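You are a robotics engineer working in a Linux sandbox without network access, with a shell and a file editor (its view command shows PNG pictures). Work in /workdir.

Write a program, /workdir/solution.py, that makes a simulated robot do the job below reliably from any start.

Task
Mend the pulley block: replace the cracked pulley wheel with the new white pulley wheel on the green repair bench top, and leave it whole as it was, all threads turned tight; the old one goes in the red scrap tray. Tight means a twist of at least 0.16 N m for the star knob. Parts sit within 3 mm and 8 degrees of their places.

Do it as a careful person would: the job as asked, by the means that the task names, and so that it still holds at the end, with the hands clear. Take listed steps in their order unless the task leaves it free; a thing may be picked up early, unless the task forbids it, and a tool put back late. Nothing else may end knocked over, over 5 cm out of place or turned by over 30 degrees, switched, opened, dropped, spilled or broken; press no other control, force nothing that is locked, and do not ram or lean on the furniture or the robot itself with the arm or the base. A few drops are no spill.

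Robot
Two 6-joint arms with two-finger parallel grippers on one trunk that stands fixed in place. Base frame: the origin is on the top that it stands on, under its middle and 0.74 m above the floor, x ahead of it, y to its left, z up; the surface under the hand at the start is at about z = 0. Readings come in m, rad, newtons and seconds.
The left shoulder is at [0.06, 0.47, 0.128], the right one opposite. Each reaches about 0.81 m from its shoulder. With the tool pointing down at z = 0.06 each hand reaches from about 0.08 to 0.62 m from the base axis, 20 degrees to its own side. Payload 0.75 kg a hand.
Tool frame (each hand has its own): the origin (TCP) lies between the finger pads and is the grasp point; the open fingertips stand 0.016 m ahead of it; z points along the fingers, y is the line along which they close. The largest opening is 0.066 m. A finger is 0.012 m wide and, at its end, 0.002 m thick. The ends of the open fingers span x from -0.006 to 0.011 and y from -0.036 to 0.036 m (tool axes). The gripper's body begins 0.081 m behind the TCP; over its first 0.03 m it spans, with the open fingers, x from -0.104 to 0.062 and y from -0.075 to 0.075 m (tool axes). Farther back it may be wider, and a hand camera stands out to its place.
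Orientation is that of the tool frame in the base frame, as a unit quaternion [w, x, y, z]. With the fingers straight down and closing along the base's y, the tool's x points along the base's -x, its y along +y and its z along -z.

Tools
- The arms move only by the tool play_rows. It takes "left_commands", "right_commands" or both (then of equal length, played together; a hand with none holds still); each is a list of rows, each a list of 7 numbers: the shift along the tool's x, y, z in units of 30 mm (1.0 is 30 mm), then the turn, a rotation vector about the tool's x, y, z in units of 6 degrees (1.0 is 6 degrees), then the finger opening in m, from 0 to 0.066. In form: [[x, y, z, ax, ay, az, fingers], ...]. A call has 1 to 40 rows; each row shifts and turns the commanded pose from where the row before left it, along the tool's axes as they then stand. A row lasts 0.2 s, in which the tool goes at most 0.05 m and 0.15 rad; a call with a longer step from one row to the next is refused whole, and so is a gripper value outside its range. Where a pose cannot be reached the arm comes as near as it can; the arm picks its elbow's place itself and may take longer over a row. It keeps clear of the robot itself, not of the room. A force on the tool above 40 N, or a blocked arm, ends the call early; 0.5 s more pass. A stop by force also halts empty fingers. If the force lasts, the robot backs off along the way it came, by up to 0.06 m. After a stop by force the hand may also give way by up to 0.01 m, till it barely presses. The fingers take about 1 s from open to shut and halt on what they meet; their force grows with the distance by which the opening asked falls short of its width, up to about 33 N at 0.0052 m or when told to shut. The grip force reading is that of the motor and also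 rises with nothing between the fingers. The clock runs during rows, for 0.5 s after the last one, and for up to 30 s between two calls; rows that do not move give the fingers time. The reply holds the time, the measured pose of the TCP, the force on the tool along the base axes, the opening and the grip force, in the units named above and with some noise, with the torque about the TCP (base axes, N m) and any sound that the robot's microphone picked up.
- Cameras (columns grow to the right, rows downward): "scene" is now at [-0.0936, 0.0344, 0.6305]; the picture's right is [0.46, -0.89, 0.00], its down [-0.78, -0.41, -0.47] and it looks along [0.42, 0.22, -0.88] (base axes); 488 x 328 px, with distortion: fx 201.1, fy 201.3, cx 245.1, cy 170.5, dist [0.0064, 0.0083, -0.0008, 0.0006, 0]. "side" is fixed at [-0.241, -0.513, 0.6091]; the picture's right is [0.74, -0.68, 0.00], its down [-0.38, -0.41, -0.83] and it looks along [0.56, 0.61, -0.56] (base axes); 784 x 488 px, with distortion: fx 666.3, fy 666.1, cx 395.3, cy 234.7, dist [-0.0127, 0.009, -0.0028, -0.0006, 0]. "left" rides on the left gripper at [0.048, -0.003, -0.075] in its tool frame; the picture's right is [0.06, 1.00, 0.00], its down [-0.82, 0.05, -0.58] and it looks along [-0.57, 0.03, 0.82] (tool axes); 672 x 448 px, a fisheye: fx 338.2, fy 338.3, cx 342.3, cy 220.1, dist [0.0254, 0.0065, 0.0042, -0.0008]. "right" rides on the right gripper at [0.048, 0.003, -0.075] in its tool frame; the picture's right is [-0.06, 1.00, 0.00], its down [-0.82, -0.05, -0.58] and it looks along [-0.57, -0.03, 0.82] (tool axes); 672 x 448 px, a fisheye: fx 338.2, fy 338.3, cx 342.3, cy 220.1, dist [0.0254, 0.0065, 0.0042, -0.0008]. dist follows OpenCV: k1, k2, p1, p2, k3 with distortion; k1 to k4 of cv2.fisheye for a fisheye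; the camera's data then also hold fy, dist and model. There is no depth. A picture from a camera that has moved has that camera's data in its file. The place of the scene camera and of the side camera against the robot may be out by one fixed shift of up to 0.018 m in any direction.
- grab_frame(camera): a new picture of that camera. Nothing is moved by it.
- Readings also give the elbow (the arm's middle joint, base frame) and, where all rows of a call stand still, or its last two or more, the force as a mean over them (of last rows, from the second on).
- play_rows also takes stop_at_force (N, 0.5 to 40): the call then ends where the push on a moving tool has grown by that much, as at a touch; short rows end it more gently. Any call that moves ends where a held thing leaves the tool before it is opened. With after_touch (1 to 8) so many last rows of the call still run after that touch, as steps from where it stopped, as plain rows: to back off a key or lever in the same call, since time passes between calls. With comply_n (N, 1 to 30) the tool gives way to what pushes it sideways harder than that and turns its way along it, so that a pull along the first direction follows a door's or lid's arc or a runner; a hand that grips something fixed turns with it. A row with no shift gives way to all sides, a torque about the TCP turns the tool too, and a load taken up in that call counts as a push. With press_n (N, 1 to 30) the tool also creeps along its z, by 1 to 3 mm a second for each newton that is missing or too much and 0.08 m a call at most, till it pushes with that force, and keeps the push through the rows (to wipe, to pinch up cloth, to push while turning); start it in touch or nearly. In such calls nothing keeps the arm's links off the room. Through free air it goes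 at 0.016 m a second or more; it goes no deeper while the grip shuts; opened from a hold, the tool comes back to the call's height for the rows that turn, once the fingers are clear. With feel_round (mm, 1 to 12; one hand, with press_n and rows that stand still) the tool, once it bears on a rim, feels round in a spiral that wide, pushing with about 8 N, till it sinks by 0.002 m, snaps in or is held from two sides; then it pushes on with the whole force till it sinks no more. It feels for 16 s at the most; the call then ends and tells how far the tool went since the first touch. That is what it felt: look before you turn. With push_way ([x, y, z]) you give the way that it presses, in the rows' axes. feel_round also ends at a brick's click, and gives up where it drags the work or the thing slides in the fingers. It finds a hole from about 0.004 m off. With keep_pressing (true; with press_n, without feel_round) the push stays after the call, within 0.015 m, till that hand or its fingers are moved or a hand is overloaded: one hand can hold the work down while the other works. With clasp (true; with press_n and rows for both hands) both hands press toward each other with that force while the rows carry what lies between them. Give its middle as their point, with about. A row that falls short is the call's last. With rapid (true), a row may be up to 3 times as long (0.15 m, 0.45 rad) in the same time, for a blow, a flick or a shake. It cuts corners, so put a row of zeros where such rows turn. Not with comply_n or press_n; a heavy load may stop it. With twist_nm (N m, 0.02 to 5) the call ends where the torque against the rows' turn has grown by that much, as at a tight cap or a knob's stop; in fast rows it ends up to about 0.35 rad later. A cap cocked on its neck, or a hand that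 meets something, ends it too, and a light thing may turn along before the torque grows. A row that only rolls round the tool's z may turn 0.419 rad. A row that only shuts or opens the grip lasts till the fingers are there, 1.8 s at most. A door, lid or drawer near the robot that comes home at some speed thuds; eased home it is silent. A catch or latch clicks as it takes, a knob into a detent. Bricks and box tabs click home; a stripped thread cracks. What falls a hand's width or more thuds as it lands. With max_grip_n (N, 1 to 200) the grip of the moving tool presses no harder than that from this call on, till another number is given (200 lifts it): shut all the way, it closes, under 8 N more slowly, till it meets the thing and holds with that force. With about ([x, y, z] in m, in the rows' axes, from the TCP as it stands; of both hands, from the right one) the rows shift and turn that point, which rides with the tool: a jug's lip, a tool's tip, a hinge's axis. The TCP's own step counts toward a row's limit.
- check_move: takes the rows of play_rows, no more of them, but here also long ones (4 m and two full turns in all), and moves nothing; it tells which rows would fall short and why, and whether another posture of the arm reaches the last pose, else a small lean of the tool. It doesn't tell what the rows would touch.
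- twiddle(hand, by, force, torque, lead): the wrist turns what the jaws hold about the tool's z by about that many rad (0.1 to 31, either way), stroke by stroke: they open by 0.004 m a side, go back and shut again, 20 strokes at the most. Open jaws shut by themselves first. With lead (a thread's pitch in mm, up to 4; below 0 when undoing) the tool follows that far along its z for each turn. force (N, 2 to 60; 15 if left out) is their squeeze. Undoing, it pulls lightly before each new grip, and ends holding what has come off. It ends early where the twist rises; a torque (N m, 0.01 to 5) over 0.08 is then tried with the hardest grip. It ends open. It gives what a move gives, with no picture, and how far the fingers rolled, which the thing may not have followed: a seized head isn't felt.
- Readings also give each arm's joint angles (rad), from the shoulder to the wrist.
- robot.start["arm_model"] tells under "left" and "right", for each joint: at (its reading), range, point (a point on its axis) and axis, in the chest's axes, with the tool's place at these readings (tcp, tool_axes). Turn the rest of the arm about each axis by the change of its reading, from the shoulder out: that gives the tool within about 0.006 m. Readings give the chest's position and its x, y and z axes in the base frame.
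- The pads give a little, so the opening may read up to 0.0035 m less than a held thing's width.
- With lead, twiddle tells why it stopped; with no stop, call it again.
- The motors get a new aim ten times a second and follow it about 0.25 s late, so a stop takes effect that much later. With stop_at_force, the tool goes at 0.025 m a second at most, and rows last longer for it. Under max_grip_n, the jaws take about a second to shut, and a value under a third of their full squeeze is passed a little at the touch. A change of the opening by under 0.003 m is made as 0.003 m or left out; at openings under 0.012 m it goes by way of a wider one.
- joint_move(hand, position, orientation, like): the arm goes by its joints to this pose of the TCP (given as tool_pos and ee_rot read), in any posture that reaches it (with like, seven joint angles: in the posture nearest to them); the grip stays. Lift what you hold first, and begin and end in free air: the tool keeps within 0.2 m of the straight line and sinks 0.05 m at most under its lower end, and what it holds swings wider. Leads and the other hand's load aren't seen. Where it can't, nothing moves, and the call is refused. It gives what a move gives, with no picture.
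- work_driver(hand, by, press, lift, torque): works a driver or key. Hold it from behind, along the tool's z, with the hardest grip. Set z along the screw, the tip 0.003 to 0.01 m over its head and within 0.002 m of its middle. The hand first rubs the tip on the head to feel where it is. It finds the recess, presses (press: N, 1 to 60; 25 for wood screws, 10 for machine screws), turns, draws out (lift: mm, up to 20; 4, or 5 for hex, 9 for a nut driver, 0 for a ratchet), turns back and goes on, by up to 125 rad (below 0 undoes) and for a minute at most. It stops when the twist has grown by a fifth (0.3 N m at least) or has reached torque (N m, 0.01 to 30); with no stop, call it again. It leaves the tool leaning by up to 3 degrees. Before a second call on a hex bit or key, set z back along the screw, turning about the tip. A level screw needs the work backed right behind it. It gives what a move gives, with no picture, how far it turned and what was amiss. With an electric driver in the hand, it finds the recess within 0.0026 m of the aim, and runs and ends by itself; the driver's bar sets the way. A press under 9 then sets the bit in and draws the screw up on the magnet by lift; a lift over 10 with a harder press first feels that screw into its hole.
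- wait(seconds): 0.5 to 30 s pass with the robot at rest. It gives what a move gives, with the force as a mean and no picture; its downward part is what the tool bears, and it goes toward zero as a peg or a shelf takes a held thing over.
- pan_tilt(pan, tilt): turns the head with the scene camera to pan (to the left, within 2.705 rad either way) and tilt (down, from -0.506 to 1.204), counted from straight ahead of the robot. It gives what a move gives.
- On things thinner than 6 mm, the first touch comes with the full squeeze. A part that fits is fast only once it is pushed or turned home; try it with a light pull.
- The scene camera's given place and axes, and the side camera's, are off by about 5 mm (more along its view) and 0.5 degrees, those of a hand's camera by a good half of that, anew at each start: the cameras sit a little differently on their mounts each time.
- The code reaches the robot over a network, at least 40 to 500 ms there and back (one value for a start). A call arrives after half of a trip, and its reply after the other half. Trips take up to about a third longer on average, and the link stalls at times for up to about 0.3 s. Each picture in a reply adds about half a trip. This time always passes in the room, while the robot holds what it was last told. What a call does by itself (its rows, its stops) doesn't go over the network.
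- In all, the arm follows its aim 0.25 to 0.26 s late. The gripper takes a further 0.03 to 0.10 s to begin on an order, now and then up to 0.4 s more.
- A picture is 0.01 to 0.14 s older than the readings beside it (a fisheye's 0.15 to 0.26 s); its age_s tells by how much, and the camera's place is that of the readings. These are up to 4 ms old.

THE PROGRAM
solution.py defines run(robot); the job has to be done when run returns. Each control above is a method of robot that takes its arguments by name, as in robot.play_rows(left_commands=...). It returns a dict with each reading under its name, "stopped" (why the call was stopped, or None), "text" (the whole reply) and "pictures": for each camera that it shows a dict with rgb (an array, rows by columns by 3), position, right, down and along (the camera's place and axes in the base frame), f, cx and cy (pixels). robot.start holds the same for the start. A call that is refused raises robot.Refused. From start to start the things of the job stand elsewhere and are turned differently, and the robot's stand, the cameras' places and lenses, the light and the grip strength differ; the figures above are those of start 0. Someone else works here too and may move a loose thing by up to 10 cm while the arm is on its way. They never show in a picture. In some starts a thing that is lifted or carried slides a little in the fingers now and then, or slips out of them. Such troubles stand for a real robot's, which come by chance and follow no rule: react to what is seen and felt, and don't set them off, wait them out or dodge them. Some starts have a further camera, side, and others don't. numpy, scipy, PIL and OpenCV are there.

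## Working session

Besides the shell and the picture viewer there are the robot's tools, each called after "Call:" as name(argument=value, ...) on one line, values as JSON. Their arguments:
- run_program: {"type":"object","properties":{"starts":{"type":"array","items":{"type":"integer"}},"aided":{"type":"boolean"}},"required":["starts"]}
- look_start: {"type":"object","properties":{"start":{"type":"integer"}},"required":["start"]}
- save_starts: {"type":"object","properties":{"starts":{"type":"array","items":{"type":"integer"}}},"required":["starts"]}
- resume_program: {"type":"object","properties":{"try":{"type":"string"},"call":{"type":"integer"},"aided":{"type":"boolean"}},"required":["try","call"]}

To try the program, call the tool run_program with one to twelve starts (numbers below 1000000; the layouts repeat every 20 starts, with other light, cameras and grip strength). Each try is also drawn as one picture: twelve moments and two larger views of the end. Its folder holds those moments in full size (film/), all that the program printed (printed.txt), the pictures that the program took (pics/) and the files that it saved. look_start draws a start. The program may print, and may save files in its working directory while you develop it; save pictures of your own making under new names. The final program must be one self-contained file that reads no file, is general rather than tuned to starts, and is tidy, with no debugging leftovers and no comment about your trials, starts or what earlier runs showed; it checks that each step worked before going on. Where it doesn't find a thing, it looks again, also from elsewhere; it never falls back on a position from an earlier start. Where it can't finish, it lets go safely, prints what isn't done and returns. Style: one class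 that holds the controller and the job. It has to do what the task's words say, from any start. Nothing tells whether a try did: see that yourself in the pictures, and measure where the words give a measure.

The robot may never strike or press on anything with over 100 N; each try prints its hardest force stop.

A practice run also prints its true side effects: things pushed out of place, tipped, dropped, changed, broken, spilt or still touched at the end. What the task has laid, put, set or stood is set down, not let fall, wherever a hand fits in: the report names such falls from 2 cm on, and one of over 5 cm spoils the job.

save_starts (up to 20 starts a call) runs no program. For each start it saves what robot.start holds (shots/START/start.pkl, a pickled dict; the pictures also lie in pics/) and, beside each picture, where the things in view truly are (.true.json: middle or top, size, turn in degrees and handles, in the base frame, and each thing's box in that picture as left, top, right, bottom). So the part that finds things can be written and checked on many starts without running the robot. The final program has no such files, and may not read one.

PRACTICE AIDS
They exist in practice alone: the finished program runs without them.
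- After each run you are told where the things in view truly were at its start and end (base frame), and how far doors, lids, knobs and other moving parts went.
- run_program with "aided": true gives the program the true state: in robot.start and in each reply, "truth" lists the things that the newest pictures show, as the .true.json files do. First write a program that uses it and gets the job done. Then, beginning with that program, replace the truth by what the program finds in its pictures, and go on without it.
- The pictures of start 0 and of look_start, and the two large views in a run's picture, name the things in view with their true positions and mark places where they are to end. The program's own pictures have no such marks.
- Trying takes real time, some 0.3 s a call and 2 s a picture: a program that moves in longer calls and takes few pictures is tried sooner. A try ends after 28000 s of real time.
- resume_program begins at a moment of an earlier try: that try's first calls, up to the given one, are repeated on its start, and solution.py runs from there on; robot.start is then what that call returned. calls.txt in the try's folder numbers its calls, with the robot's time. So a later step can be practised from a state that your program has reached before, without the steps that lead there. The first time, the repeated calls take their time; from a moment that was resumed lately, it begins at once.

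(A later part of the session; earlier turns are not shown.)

View /workdir/runs/046_start284/film.png

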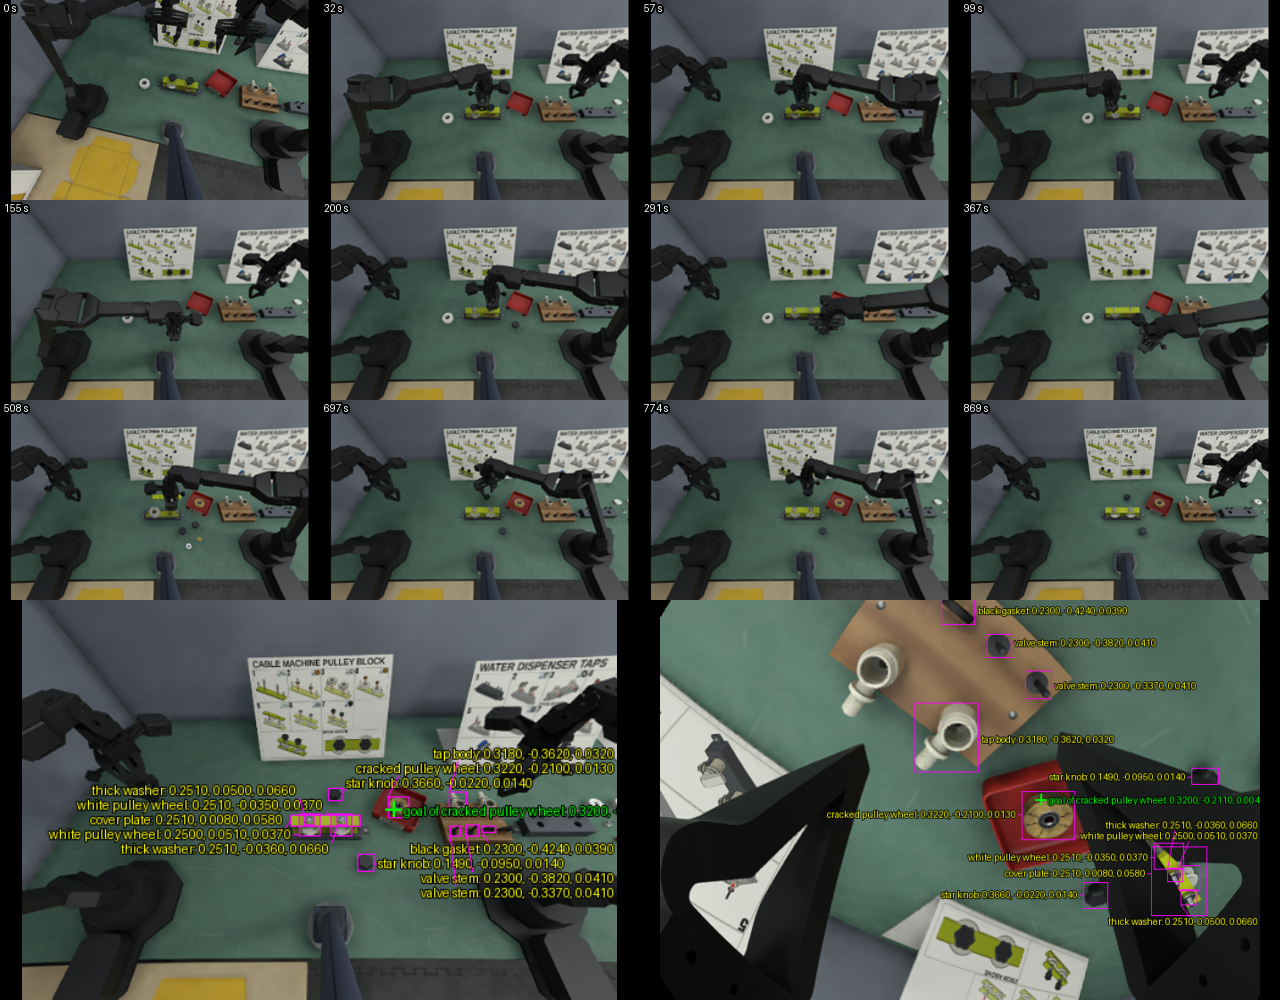

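```bash
cd /workdir && sed -n 420,900p solution.py
```

```text
                          for way in (along[..., ::-1] * [1, -1], along))
    strength = np.tanh(((across - 1.5 * lengthwise) / 0.6).clip(0))
    return np.where(inside(pixels, view.hidden), strength, 0.2).mean(1)


def match_rims(view, own, reach):
    """Finds, for each visible edge point of these solids, the strongest colour step near it."""
    points, tangents = rims(own, view.solids, view.camera[:3, 3])
    pixels, normal = normals(view.pic, view.camera, points, tangents)
    keep = inside(pixels, view.hidden)
    if keep.sum() < 10:
        return None
    points, pixels, normal = points[keep], pixels[keep], normal[keep]
    offsets = np.arange(-reach - 4, reach + 4.01, 0.5)
    colours = profiles(view.pic, pixels, normal, offsets)
    slope = 2 * norm(gaussian_filter1d(np.sqrt(colours), 1.5, axis=1, order=1), axis=2)
    score = (slope * np.exp(-0.5 * (offsets / reach) ** 2))[:, 8:-8]
    offset, good = refine_edge(colours, offsets, score.argmax(1) + 8)
    good &= score.max(1) > 0.3
    return SimpleNamespace(points=points[good], normal=normal[good], tried=len(points),
                           pixels=(pixels + offset[:, None] * normal)[good])


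def coloured(view, material, radius, centre):
    """Which of the visible points on a level circle have this material's colour."""
    points = rims(rings(material, (radius, 0), at=centre), view.solids, view.camera[:3, 3])[0]
    pixels = project(view.pic, apply(inv(view.camera), points))
    column, row = pixels[inside(pixels, view.hidden)].astype(int).T
    return taken_for(view.pic['tint'][row, column], [material])


def poses_about(T, spans, steps):
    """T, and a lattice of poses shifted and turned along its own axes."""
    lattice = np.stack(np.meshgrid(*(np.arange(-round(span / step), round(span / step) + 1) * step
                                     for span, step in zip(spans, steps))), -1).reshape(-1, 6)
    moves = np.tile(np.eye(4), (len(lattice) + 1, 1, 1))
    moves[1:, :3, 3], moves[1:, :3, :3] = lattice[:, :3], Rotation.from_rotvec(lattice[:, 3:]).as_matrix()
    return T @ moves


def fit_rims(view, solids, T, spread):
    """The pose near T at which the solids' edges lie on the picture's, and the share of them that do."""
    x, prior = np.zeros(6), np.diag(np.maximum(spread, 1e-6) ** -2.0)
    for reach in (2.5, 2, 1.5):
        now = T @ pose(x[:3], x[3:])
        edges = match_rims(view, placed(now, solids), reach)
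        if edges is None or len(edges.points) < 12:
            return T, 0.0
        points = apply(inv(now), edges.points)
        x, _, r = robust_step(lambda v: misfit(view.pic, view.camera, apply(T @ pose(v[:3], v[3:]), points), edges),
                              x, prior, 0.3 * reach)
    return T @ pose(x[:3], x[3:]), (abs(r) < 0.9).sum() / max(30, edges.tried)


def best_pose(view, solids, T, spans, steps, spread):
    """Tries a lattice of poses about T, and fits the best of them to the picture."""
    poses = poses_about(T, spans, steps)
    chunks = np.array_split(poses, 1 + len(poses) // 2000)
    scores = np.concatenate([edge_scores(view, solids, T, chunk) for chunk in chunks])
    return fit_rims(view, solids, poses[scores.argmax()], np.array(spread))


def from_above(pic, camera, image, points):
    """The image's values at these points of the world; 0 outside the picture."""
    seen = apply(inv(camera), points)
    pixels = np.where(seen[..., 2:] > 0.3 * norm(seen, axis=-1, keepdims=True), project(pic, seen), -9)
    return cv2.remap(image.astype(np.float32), pixels.astype(np.float32), None, cv2.INTER_LINEAR)


def square_grid(centre, half, cell):
    n = int(half / cell)
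    x, y = np.mgrid[-n:n + 1, -n:n + 1] * cell
    return np.stack([x, y, 0 * x], -1) + centre


def covers(s, points, margin=0.0):
    """Which of these points, in its part's frame, lie over the solid."""
    x, y = points[..., 0], points[..., 1]
    if s.kind == 'box':
        return (abs(x) < s.a + margin) & (abs(y) < s.b + margin)
    lobes = s.b * np.cos(6 * np.arctan2(y, x)) if s.kind == 'star' else 0
    return (np.hypot(x, y) < s.a + lobes + margin) & (np.hypot(x, y) >= s.hole - margin)


def sightings(pic, camera, hidden, face, centre, half, floor=0.0, count=3):
    """Scores (2 at best) and poses of the likeliest places for a level face of this shape and colour."""
    cell = 0.0025 if face.a > 0.05 else 0.0012
    own, bench = looks_like(pic, MATERIALS[face.material]), looks_like(pic, 'bench')
    grid = square_grid((*centre[:2], floor + face.z1), half + face.a + 0.02, cell)
    within = from_above(pic, camera, (2.0 * own - 1) * ~hidden, grid)
    around = from_above(pic, camera, (0.3 + 0.7 * bench - 1.3 * own) * ~hidden, grid)
    band = 0.004 + 0.25 * face.a
    patch = square_grid((0, 0, 0), np.hypot(face.a, face.b) + band, cell)
    yaws = np.radians(np.arange(0, 180 if face.a > face.b else 90, 5)) if face.kind == 'box' else [0.0]
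    scores = []
    for yaw in yaws:
        turned = patch @ pose(turn=(0, 0, yaw))[:3, :3]
        body, rim = covers(face, turned), covers(face, turned, band) & ~covers(face, turned, 0.001)
        scores.append(sum(cv2.filter2D(image, -1, (kernel / kernel.sum()).astype(np.float32), borderType=0)
                          for image, kernel in ((within, body), (around, rim))))
    best, turn, found = np.max(scores, 0), np.argmax(scores, 0), []
    for _ in range(count):
        peak = np.unravel_index(best.argmax(), best.shape)
        found.append((float(best[peak]), pose((*grid[peak][:2], floor), (0, 0, yaws[turn[peak]]))))
        best[norm(grid - grid[peak], axis=-1) < face.a] = -2
    return found


def middle(kind):
    """A part's middle in its own frame."""
    return np.array([0, 0, (BODIES[kind][-1].z0 + BODIES[kind][-1].z1) / 2])


def lowest(solids):
    return min(s.T[2, 3] + min(s.z0 * s.T[2, 2], s.z1 * s.T[2, 2])
               - (abs(s.T[2, :2]) @ (s.a, s.b) if s.kind == 'box' else s.a * norm(s.T[2, :2])) for s in solids)


def stood_up(T, kind):
    """The upright pose that has the same middle from above, and the same lowest point, as this one."""
    return pose((*apply(T, middle(kind))[:2], lowest(placed(T, BODIES[kind]))), (0, 0, np.arctan2(T[1, 0], T[0, 0])))


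def on_map(chart, points):
    """What a map of the bench says under these points."""
    cell = (np.rint(points[..., :2] / MAP_CELL).astype(int) + len(chart) // 2).clip(0, len(chart) - 1)
    return chart[cell[..., 0], cell[..., 1]]


def support(solids, place):
    """The height of the uppermost face at a place."""
    return 0.2 - cast(solids, np.array([*place[:2], 0.2]), np.array([[0, 0, -1.0]]))[0][0]


def likely_places(views, kind, centre, half, bare):
    """The places near the centre where all views leave room for a blob of a part's colour and size, best first."""
    size, layers = FACES[kind].a, []
    cell, heights = 0.001 + size / 15, np.arange(0.004, 0.1, 0.006)
    grid = square_grid((*centre[:2], 0), half + size, cell)
    ceiling = np.where(covers(CRADLE[0], grid, size), 0.1, 0.035) * on_map(bare, grid)
    for z in heights:
        clues = np.array([from_above(view.pic, view.camera, view.clues, grid + (0, 0, z)) for view in views])
        hull = clues.clip(0).mean(0) * (clues.min(0) > -0.5)
        near, wide = (cv2.GaussianBlur(hull, (0, 0), k * size / cell, borderType=0) for k in (0.7, 1.5))
        layers.append((near - wide) * (1 - z) * (z < ceiling))
    best, height, places = np.max(layers, 0), heights[np.argmax(layers, 0)], []
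    while len(places) < 3 and best.max() > 0.04:
        peak = np.unravel_index(best.argmax(), best.shape)
        places.append(grid[peak] + (0, 0, height[peak]))
        best[norm(grid - grid[peak], axis=-1) < size + 0.02] = 0
    return places


def climb(score, x, steps, levels=3):
    """The best parameters that ever smaller steps along their axes lead to."""
    best = score(x)
    for scale in 0.5 ** np.arange(levels):
        for _ in range(10):
            start = best
            for move in np.vstack([np.diag(steps)[steps > 0], -np.diag(steps)[steps > 0]]) * scale:
                tried = score(x + move)
                if tried > best:
                    x, best = x + move, tried
            if best == start:
                break
    return x


def mirrored_down(s, eye, ways, distance):
    """Which of the rays that meet a shiny cylinder at these distances go on down to the bench."""
    radial = apply(inv(s.T), eye + ways * distance[:, None]) * [1, 1, 0] / s.a
    normal = np.where(norm(radial, axis=1)[:, None] < 0.999, [0, 0, 1], radial) @ s.T[:3, :3].T
    return ways[:, 2] < 2 * (ways * normal).sum(1) * normal[:, 2]


def lying_pose(views, kind, place):
    """The pose, upright or not, in which a part's silhouettes fit the views best there, and how well they do."""
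    windows = []
    for view in views:
        eye, clues = view.camera[:3, 3], view.clues[1::3, 1::3].ravel()
        near = (norm(np.cross(view.rays, place - eye), axis=1) < 0.012 + 1.5 * FACES[kind].a) & (clues != 0)
        windows.append((eye, view.rays[near], view.depth[near], clues[near] > 0))

    def posed(x):
        turned = pose(place + x[:3], (0, 0, x[3])) @ pose(turn=(0, x[4], 0)) @ pose(turn=(x[5], 0, 0))
        return turned @ pose(-middle(kind))

    def overlap(x):
        body, both, either = placed(posed(x), BODIES[kind]), 0, min(60, 1.6e5 * FACES[kind].a ** 2)
        for eye, ways, depth, own in windows:
            distance, who = cast(body, eye, ways)
            shown = (who >= 0) & (distance < depth + 0.003)
            if kind == 'washer':
                shown &= own | ~mirrored_down(body[0], eye, ways, distance)
            both, either = both + (shown & own).sum(), either + (shown | own).sum()
        return both / either

    def merit(x):
        hover = lowest(placed(posed(x), BODIES[kind])) - support(views[0].solids, place + x[:3])
        return overlap(x) - 10 * np.clip(abs(hover + 0.001) - 0.003, 0, 0.01)

    steps, fits = np.array([0.003, 0.003, 0.004, *[min(0.2, 0.005 / FACES[kind].a)] * 2, 0.2]), []
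    for tilt in np.radians(RESTS[kind]):
        yaws = np.arange(0, 2 * np.pi, 0.27) if FACES[kind].kind == 'box' or tilt % np.pi else [0]
        x = max((climb(overlap, np.array([0, 0, 0, yaw, 0, tilt]), steps * [1, 1, 0, 0, 0, 0], 1) for yaw in yaws),
                key=overlap)
        x = climb(overlap, x, steps * [1, 1, 1, 1, 0, 0])
        propped = climb(overlap, x, steps)
        fits += [(merit(x), x), (overlap(propped) - 0.12, propped)]
    x = max(fits, key=lambda fit: fit[0])[1]
    if kind != 'knob' and posed(x)[2, 2] < 0:
        x[5] += np.pi
    return raised(posed(x), max(-lowest(placed(posed(x), BODIES[kind])), 0)), overlap(x)


def tops(solids):
    """Points on the upper faces of solids."""
    points = []
    for s in (s for s in solids if s.z1 > s.z0):
        halves = (s.a, s.b) if s.kind == 'box' else (s.a + s.b,) * 2
        x, y = np.meshgrid(*(np.linspace(-half, half, 3 + int(half / 0.003)) for half in halves))
        top = np.stack([x, y, 0 * x + s.z1], -1).reshape(-1, 3)
        points.append(apply(s.T, top[covers(s, top, 0.001)]))
    return np.vstack(points)


def outside(along, across):
    """Distance from a rectangle, given how far a point lies beyond its sides; below zero within it."""
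    return np.hypot(along.clip(0), across.clip(0)) + np.maximum(along, across).clip(None, 0)


def hand_clearance(T, opening, points):
    """Least sideways distance of the hand from those points that reach higher than its fingertips."""
    x, y, z = apply(inv(T), points).T
    up = TIP + 0.006 - z
    fingers = opening / 2 + np.interp(up, [0.005, 0.03, 0.055], [0.002, 0.015, 0.042])
    boxes = ((0, -0.001 - 0.36 * up.clip(0, 0.1), 0.01 + 0.18 * up.clip(0, 0.1), fingers),
             (0.076, 0.02, 0.075, 0.025), (0.094, -0.104, 0.062, 0.075))
    return min(outside(np.maximum(back - x, x - front), abs(y) - side)[up > foot].min(initial=1)
               for foot, back, front, side in boxes)


def part_clearance(T, kind, points):
    """Least sideways distance of a part from those points that reach higher than its foot."""
    x, y, z = apply(inv(T), points).T
    face = FACES[kind]
    if face.kind == 'box':
        return outside(abs(x) - face.a, abs(y) - face.b)[z > -0.006].min(initial=1)
    return np.hypot(x, y)[z > -0.006].min(initial=1) - face.a - face.b


def slack(part):
    """How far a held part can slide down before it leaves the fingers."""
    return max(FACES[part.kind].z1 + TIP - part.in_hand[2, 3], 0.004)


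def tipped(part, spot, yaw):
    """The pose of a hand that leans to put the part it holds down at a spot, as nearly upright as it can."""
    G = downward(spot, yaw)
    axis = (G @ part.in_hand)[:3, 2]
    hinge = np.cross(axis, (0, 0, 1)) + 1e-9
    G = pose(turn=hinge / norm(hinge) * min(np.arccos(axis[2].clip(-1, 1)), LEAN)) @ G
    body = placed(G @ part.in_hand, BODIES[part.kind])
    G = pose(spot - apply(body[0].T, middle(part.kind)) * [1, 1, 0]) @ G
    return raised(G, -min(lowest(body), lowest(placed(G, FINGERTIPS)) - 0.002))


def finger_edges(width):
    """Points on the fingers' outline near the tips, and its directions, in the tool's frame."""
    points, tangents = [], []
    for s in (-1, 1):
        near, far = np.array([0.00948, s * width / 2, TIP]), np.array([-0.00086, s * width / 2, TIP])
        for start, way, sign, steps in ((near, (0.1728, 0.5245 * s, -1), s, np.linspace(0.003, 0.025, 12)),
                                        (near, far - near, -s, np.linspace(0.2, 0.8, 8)),
                                        (far, (-0.361, 0.0998 * s, -1), -s, np.linspace(0.003, 0.03, 12))):
            points.append(start + steps[:, None] * way)
            tangents.append(np.tile(sign * np.array(way) / norm(way), (len(steps), 1)))
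    return np.vstack(points), np.vstack(tangents)


class PulleyMender:
    # Calibration of an arm: joint offsets, camera mount, and the base's shift and turn against the block.
    SPREAD = np.array([0.03] * 6 + [0.003, 0.003, 0.005] + [0.004] * 3 + [0.03, 0.03, 0.004, 0.003, 0.003, 0.08])

    def __init__(self, robot):
        self.robot = robot
        self.arms = {name: self.make_arm(name) for name in ('left', 'right')}
        self.parts = {}
        self.clutter = np.zeros((0, 3))
        self.brownness = {-1: 0.0, 1: 0.0}
        self.plate_seen_by = None
        self.scrapped = False
        self.note(robot.start)
        for arm in self.arms.values():
            self.guess_command(arm)

    # ---- arms ----

    def make_arm(self, name):
        start = self.robot.start
        model, chest = start['arm_model'][name], np.array(start['chest position'])
        home = pose(model['tcp'] + chest)
        home[:3, :3] = Rotation.from_matrix(np.array(model['tool_axes']).T).as_matrix()
        axes = np.array(model['axis'])[JOINTS]
        tool = self.read_pose(start, name)
        return SimpleNamespace(
            name=name, side=1 if name == 'left' else -1, roll_sign=np.sign(axes[5] @ home[:3, 2]),
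            at=np.array(model['at'])[JOINTS], home=home,
            limits=np.array(model['range'])[JOINTS], axes=axes / norm(axes, axis=1)[:, None],
            pivots=np.array(model['point'])[JOINTS] + chest, opening=OPEN, held=None, hold=0.0,
            mount=inv(tool) @ camera_pose(start['pictures'][name]), base=np.eye(4), calibration=np.zeros(18),
            views=[], finger_views=[], lags=[[] for _ in JOINTS])

    @staticmethod
    def read_pose(reply, name):
        T = pose(reply[name + '_tool_pos'])
        T[:3, :3] = Rotation.from_quat(np.roll(reply[name + '_ee_rot'], -1)).as_matrix()
        return T

    def note(self, reply):
        """Takes in a reply's readings; the finely read tool position sharpens the coarsely read joints."""
        self.reply = reply
        for arm in self.arms.values():
            q = np.array(reply[arm.name + '_joint angles'])[JOINTS]
            T, J = self.forward(arm, q)
            weighted = J.T * np.array([1e8] * 3 + [2e6] * 3)
            arm.q = q + solve(weighted @ J + 1e7 * np.eye(6), weighted @ gap(self.read_pose(reply, arm.name), T))
            arm.width = reply[arm.name + '_width']
        return reply

    @staticmethod
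    def forward(arm, q):
        """Tool pose and Jacobian in the base frame, as the motors read them."""
        T, axes, pivots = np.eye(4), [], []
        for axis, pivot, angle in zip(arm.axes, arm.pivots, q - arm.at):
            axes.append(T[:3, :3] @ axis)
            pivots.append(apply(T, pivot))
            turn = pose(turn=axis * angle)
            turn[:3, 3] = pivot - turn[:3, :3] @ pivot
            T = T @ turn
        T = T @ arm.home
        return T, np.vstack([np.cross(axes, T[:3, 3] - pivots).T, np.transpose(axes)])

    def inverse(self, arm, T, q):
        """Joint readings for a tool pose in the base frame, or None if it is out of reach."""
        for _ in range(30):
            now, J = self.forward(arm, q)
            error = gap(T, now)
            if norm(error) < 1e-6:
                return q
            step = solve(J.T @ J + 1e-7 * np.eye(6), J.T @ error)
            q = np.clip(q + step * min(1, 0.4 / abs(step).max()), *arm.limits.T)
        return None

    @staticmethod
    def base(arm, calibration=None):
        c = arm.calibration if calibration is None else calibration
        return pose(c[12:15], c[15:18]) @ arm.base

    def tool(self, arm, q=None, calibration=None):
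        """True pose of the tool in the world."""
        c = arm.calibration if calibration is None else calibration
        return self.base(arm, c) @ self.forward(arm, (arm.q if q is None else q) + c[:6])[0]

    @staticmethod
    def mount(arm, calibration=None):
        c = arm.calibration if calibration is None else calibration
        return arm.mount @ pose(c[6:9], c[9:12])

    def joints_for(self, arm, T, near):
        offsets = arm.calibration[:6]
        q = self.inverse(arm, inv(self.base(arm)) @ T, near + offsets)
        return None if q is None else q - offsets

    def play(self, arm, commands, still=2, **options):
        """Takes the commanded pose through these base-frame poses, one row each; tells whether it got there."""
        commands = [arm.command, *commands]
        commands += commands[-1:] * still
        for first in range(0, len(commands) - 1, 40):
            path = commands[first:first + 41]
            steps = [twist(inv(A) @ B) for A, B in zip(path, path[1:])]
            rows = [[*(step[:3] / 0.03), *(np.degrees(step[3:]) / 6), arm.opening] for step in steps]
            reply = self.note(self.robot.play_rows(**{arm.name + '_commands': rows}, **options))
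            stopped, arm.command = reply['stopped'], path[-1]
            if stopped or 'out of reach' in reply['text']:
                self.guess_command(arm)
            if arm.held and (arm.width < arm.hold - 0.005 or 'left the tool' in reply['text']):
                raise RuntimeError(f'the {self.lose(arm).label} slipped out of the fingers')
            if stopped and 'twist_nm' in options:
                return False
            if stopped:
                raise RuntimeError(f'the {arm.name} arm was {stopped}')
        return True

    def force(self, arm):
        """How hard the tool is pushed up."""
        return self.reply[arm.name + '_force'][2]

    @staticmethod
    def leads(arm, T):
        """How far each joint's command has to lead it, falling and rising, as earlier moves near this pose show."""
        leads = LEADS.copy()
        for j, lags in enumerate(arm.lags):
            x = np.array([(*T[:2, 3], -1, 0), (*T[:2, 3], 1, 0), *lags[-80:]])
            alike = 1 + np.exp(-(norm(x[:, None, :2] - x[:, :2], axis=2) / 0.25) ** 2)
            alike *= 1 + 0.5 * np.outer(x[:, 2], x[:, 2])
            leads[:, j] += alike[:2, 2:] @ solve(alike[2:, 2:] + 0.5 * np.eye(len(x) - 2), x[2:, 3])
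        return leads

    def guess_command(self, arm):
        """The commanded pose is not told at the start or where a move fell short; the next moves correct this guess."""
        arm.command, arm.doubt = self.forward(arm, arm.q + self.leads(arm, self.tool(arm)).mean(0))[0], 3

    def reach(self, arm, T, near):
        q = self.joints_for(arm, T, near)
        if q is None:
            raise RuntimeError(f'a place is out of reach of the {arm.name} arm')
        return q

    def poised(self, arm, T):
        """The command that holds the tool at a pose, with each joint in the middle of its friction."""
        return self.forward(arm, self.reach(arm, T, arm.q) + self.leads(arm, T).mean(0))[0]

    def move(self, arm, *goals, step=0.025, learn=True, still=2, **options):
        """Moves the true tool pose along straight lines, each joint's command leading it by its friction."""
        start, leads, commands = self.tool(arm), self.leads(arm, goals[-1]), []
        q, anchor, aim, run = arm.q, arm.q, arm.q + leads.mean(0), np.zeros(6)
        for goal in goals:
            change = gap(goal, start)
            count = int(np.ceil(max(norm(change[:3]) / step, norm(change[3:]) / 0.11, 1e-6)))
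            for share in np.arange(1, count + 1) / count:
                T = pose(turn=share * change[3:]) @ start
                T[:3, 3] = start[:3, 3] + share * change[:3]
                q = self.reach(arm, T, q)
                moving = abs(q - anchor) > np.array([0.4, 1.0, 1.0, 1.5, 1.0, 1.5]) * 1e-3
                run = np.where(moving, run * (run * (q - anchor) > 0) + q - anchor, run)
                anchor = np.where(moving, q, anchor)
                aim = np.where(moving, q + np.where(run > 0, leads[1], leads[0]), aim)
                commands.append(self.forward(arm, aim)[0])
            start = goal
        self.play(arm, commands, still, **options)
        lag = aim - arm.q
        if abs(lag - lag.clip(*leads)).max() > 0.04:
            arm.doubt = 3
        if learn and self.force(arm) < 7 and arm.doubt:
            due = np.where(abs(run) > 0.015, np.where(run > 0, leads[1], leads[0]), lag.clip(*leads))
            arm.command, arm.doubt = self.forward(arm, aim + (due - lag) * arm.doubt / 3)[0], arm.doubt - 1
        elif learn and self.force(arm) < 7:
            for j in np.flatnonzero(abs(run) > 0.0025):
                arm.lags[j].append((*start[:2, 3], np.sign(run[j]), lag[j] - LEADS[int(run[j] > 0), j]))
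        return gap(start, self.tool(arm))

    def settle(self, arm, goal, sideways, height):
        """Repeats a move until the tool stands at the goal, to within about these distances."""
        for slack in np.linspace(1, 1.7, 9):
            error = gap(goal, self.tool(arm)) / slack
            if norm(error[:2]) < sideways and abs(error[2]) < height and norm(error[3:]) < 0.006 + 6 * sideways:
                break
            self.move(arm, goal, still=1)

    def grip(self, arm, opening):
        """Opens the fingers, or shuts them on a part, which takes longer; gives the opening that they reach."""
        arm.opening = opening
        self.play(arm, [self.poised(arm, self.tool(arm))], still=1 if opening else 7, max_grip_n=20)
        return arm.width

    # ---- seeing ----

    def snap(self, arm):
        return balanced(self.robot.grab_frame(camera=arm.name)['pictures'][arm.name])

    def look(self, arm, part):
        """A new picture from a hand, with its camera's pose, what the fingers hide, and the solids around a part."""
        pic, camera = self.snap(arm), self.camera(arm)
        hidden = self.finger_mask(arm, pic)
        if arm.held and arm.held is not part:
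            load = placed(self.where(arm.held), SHAPES[arm.held.kind])
            hidden |= shadow(pic, camera, [grown(s, 0.002) for s in load])
        return viewed(pic, camera, hidden, self.solids([part]))

    def camera(self, arm):
```

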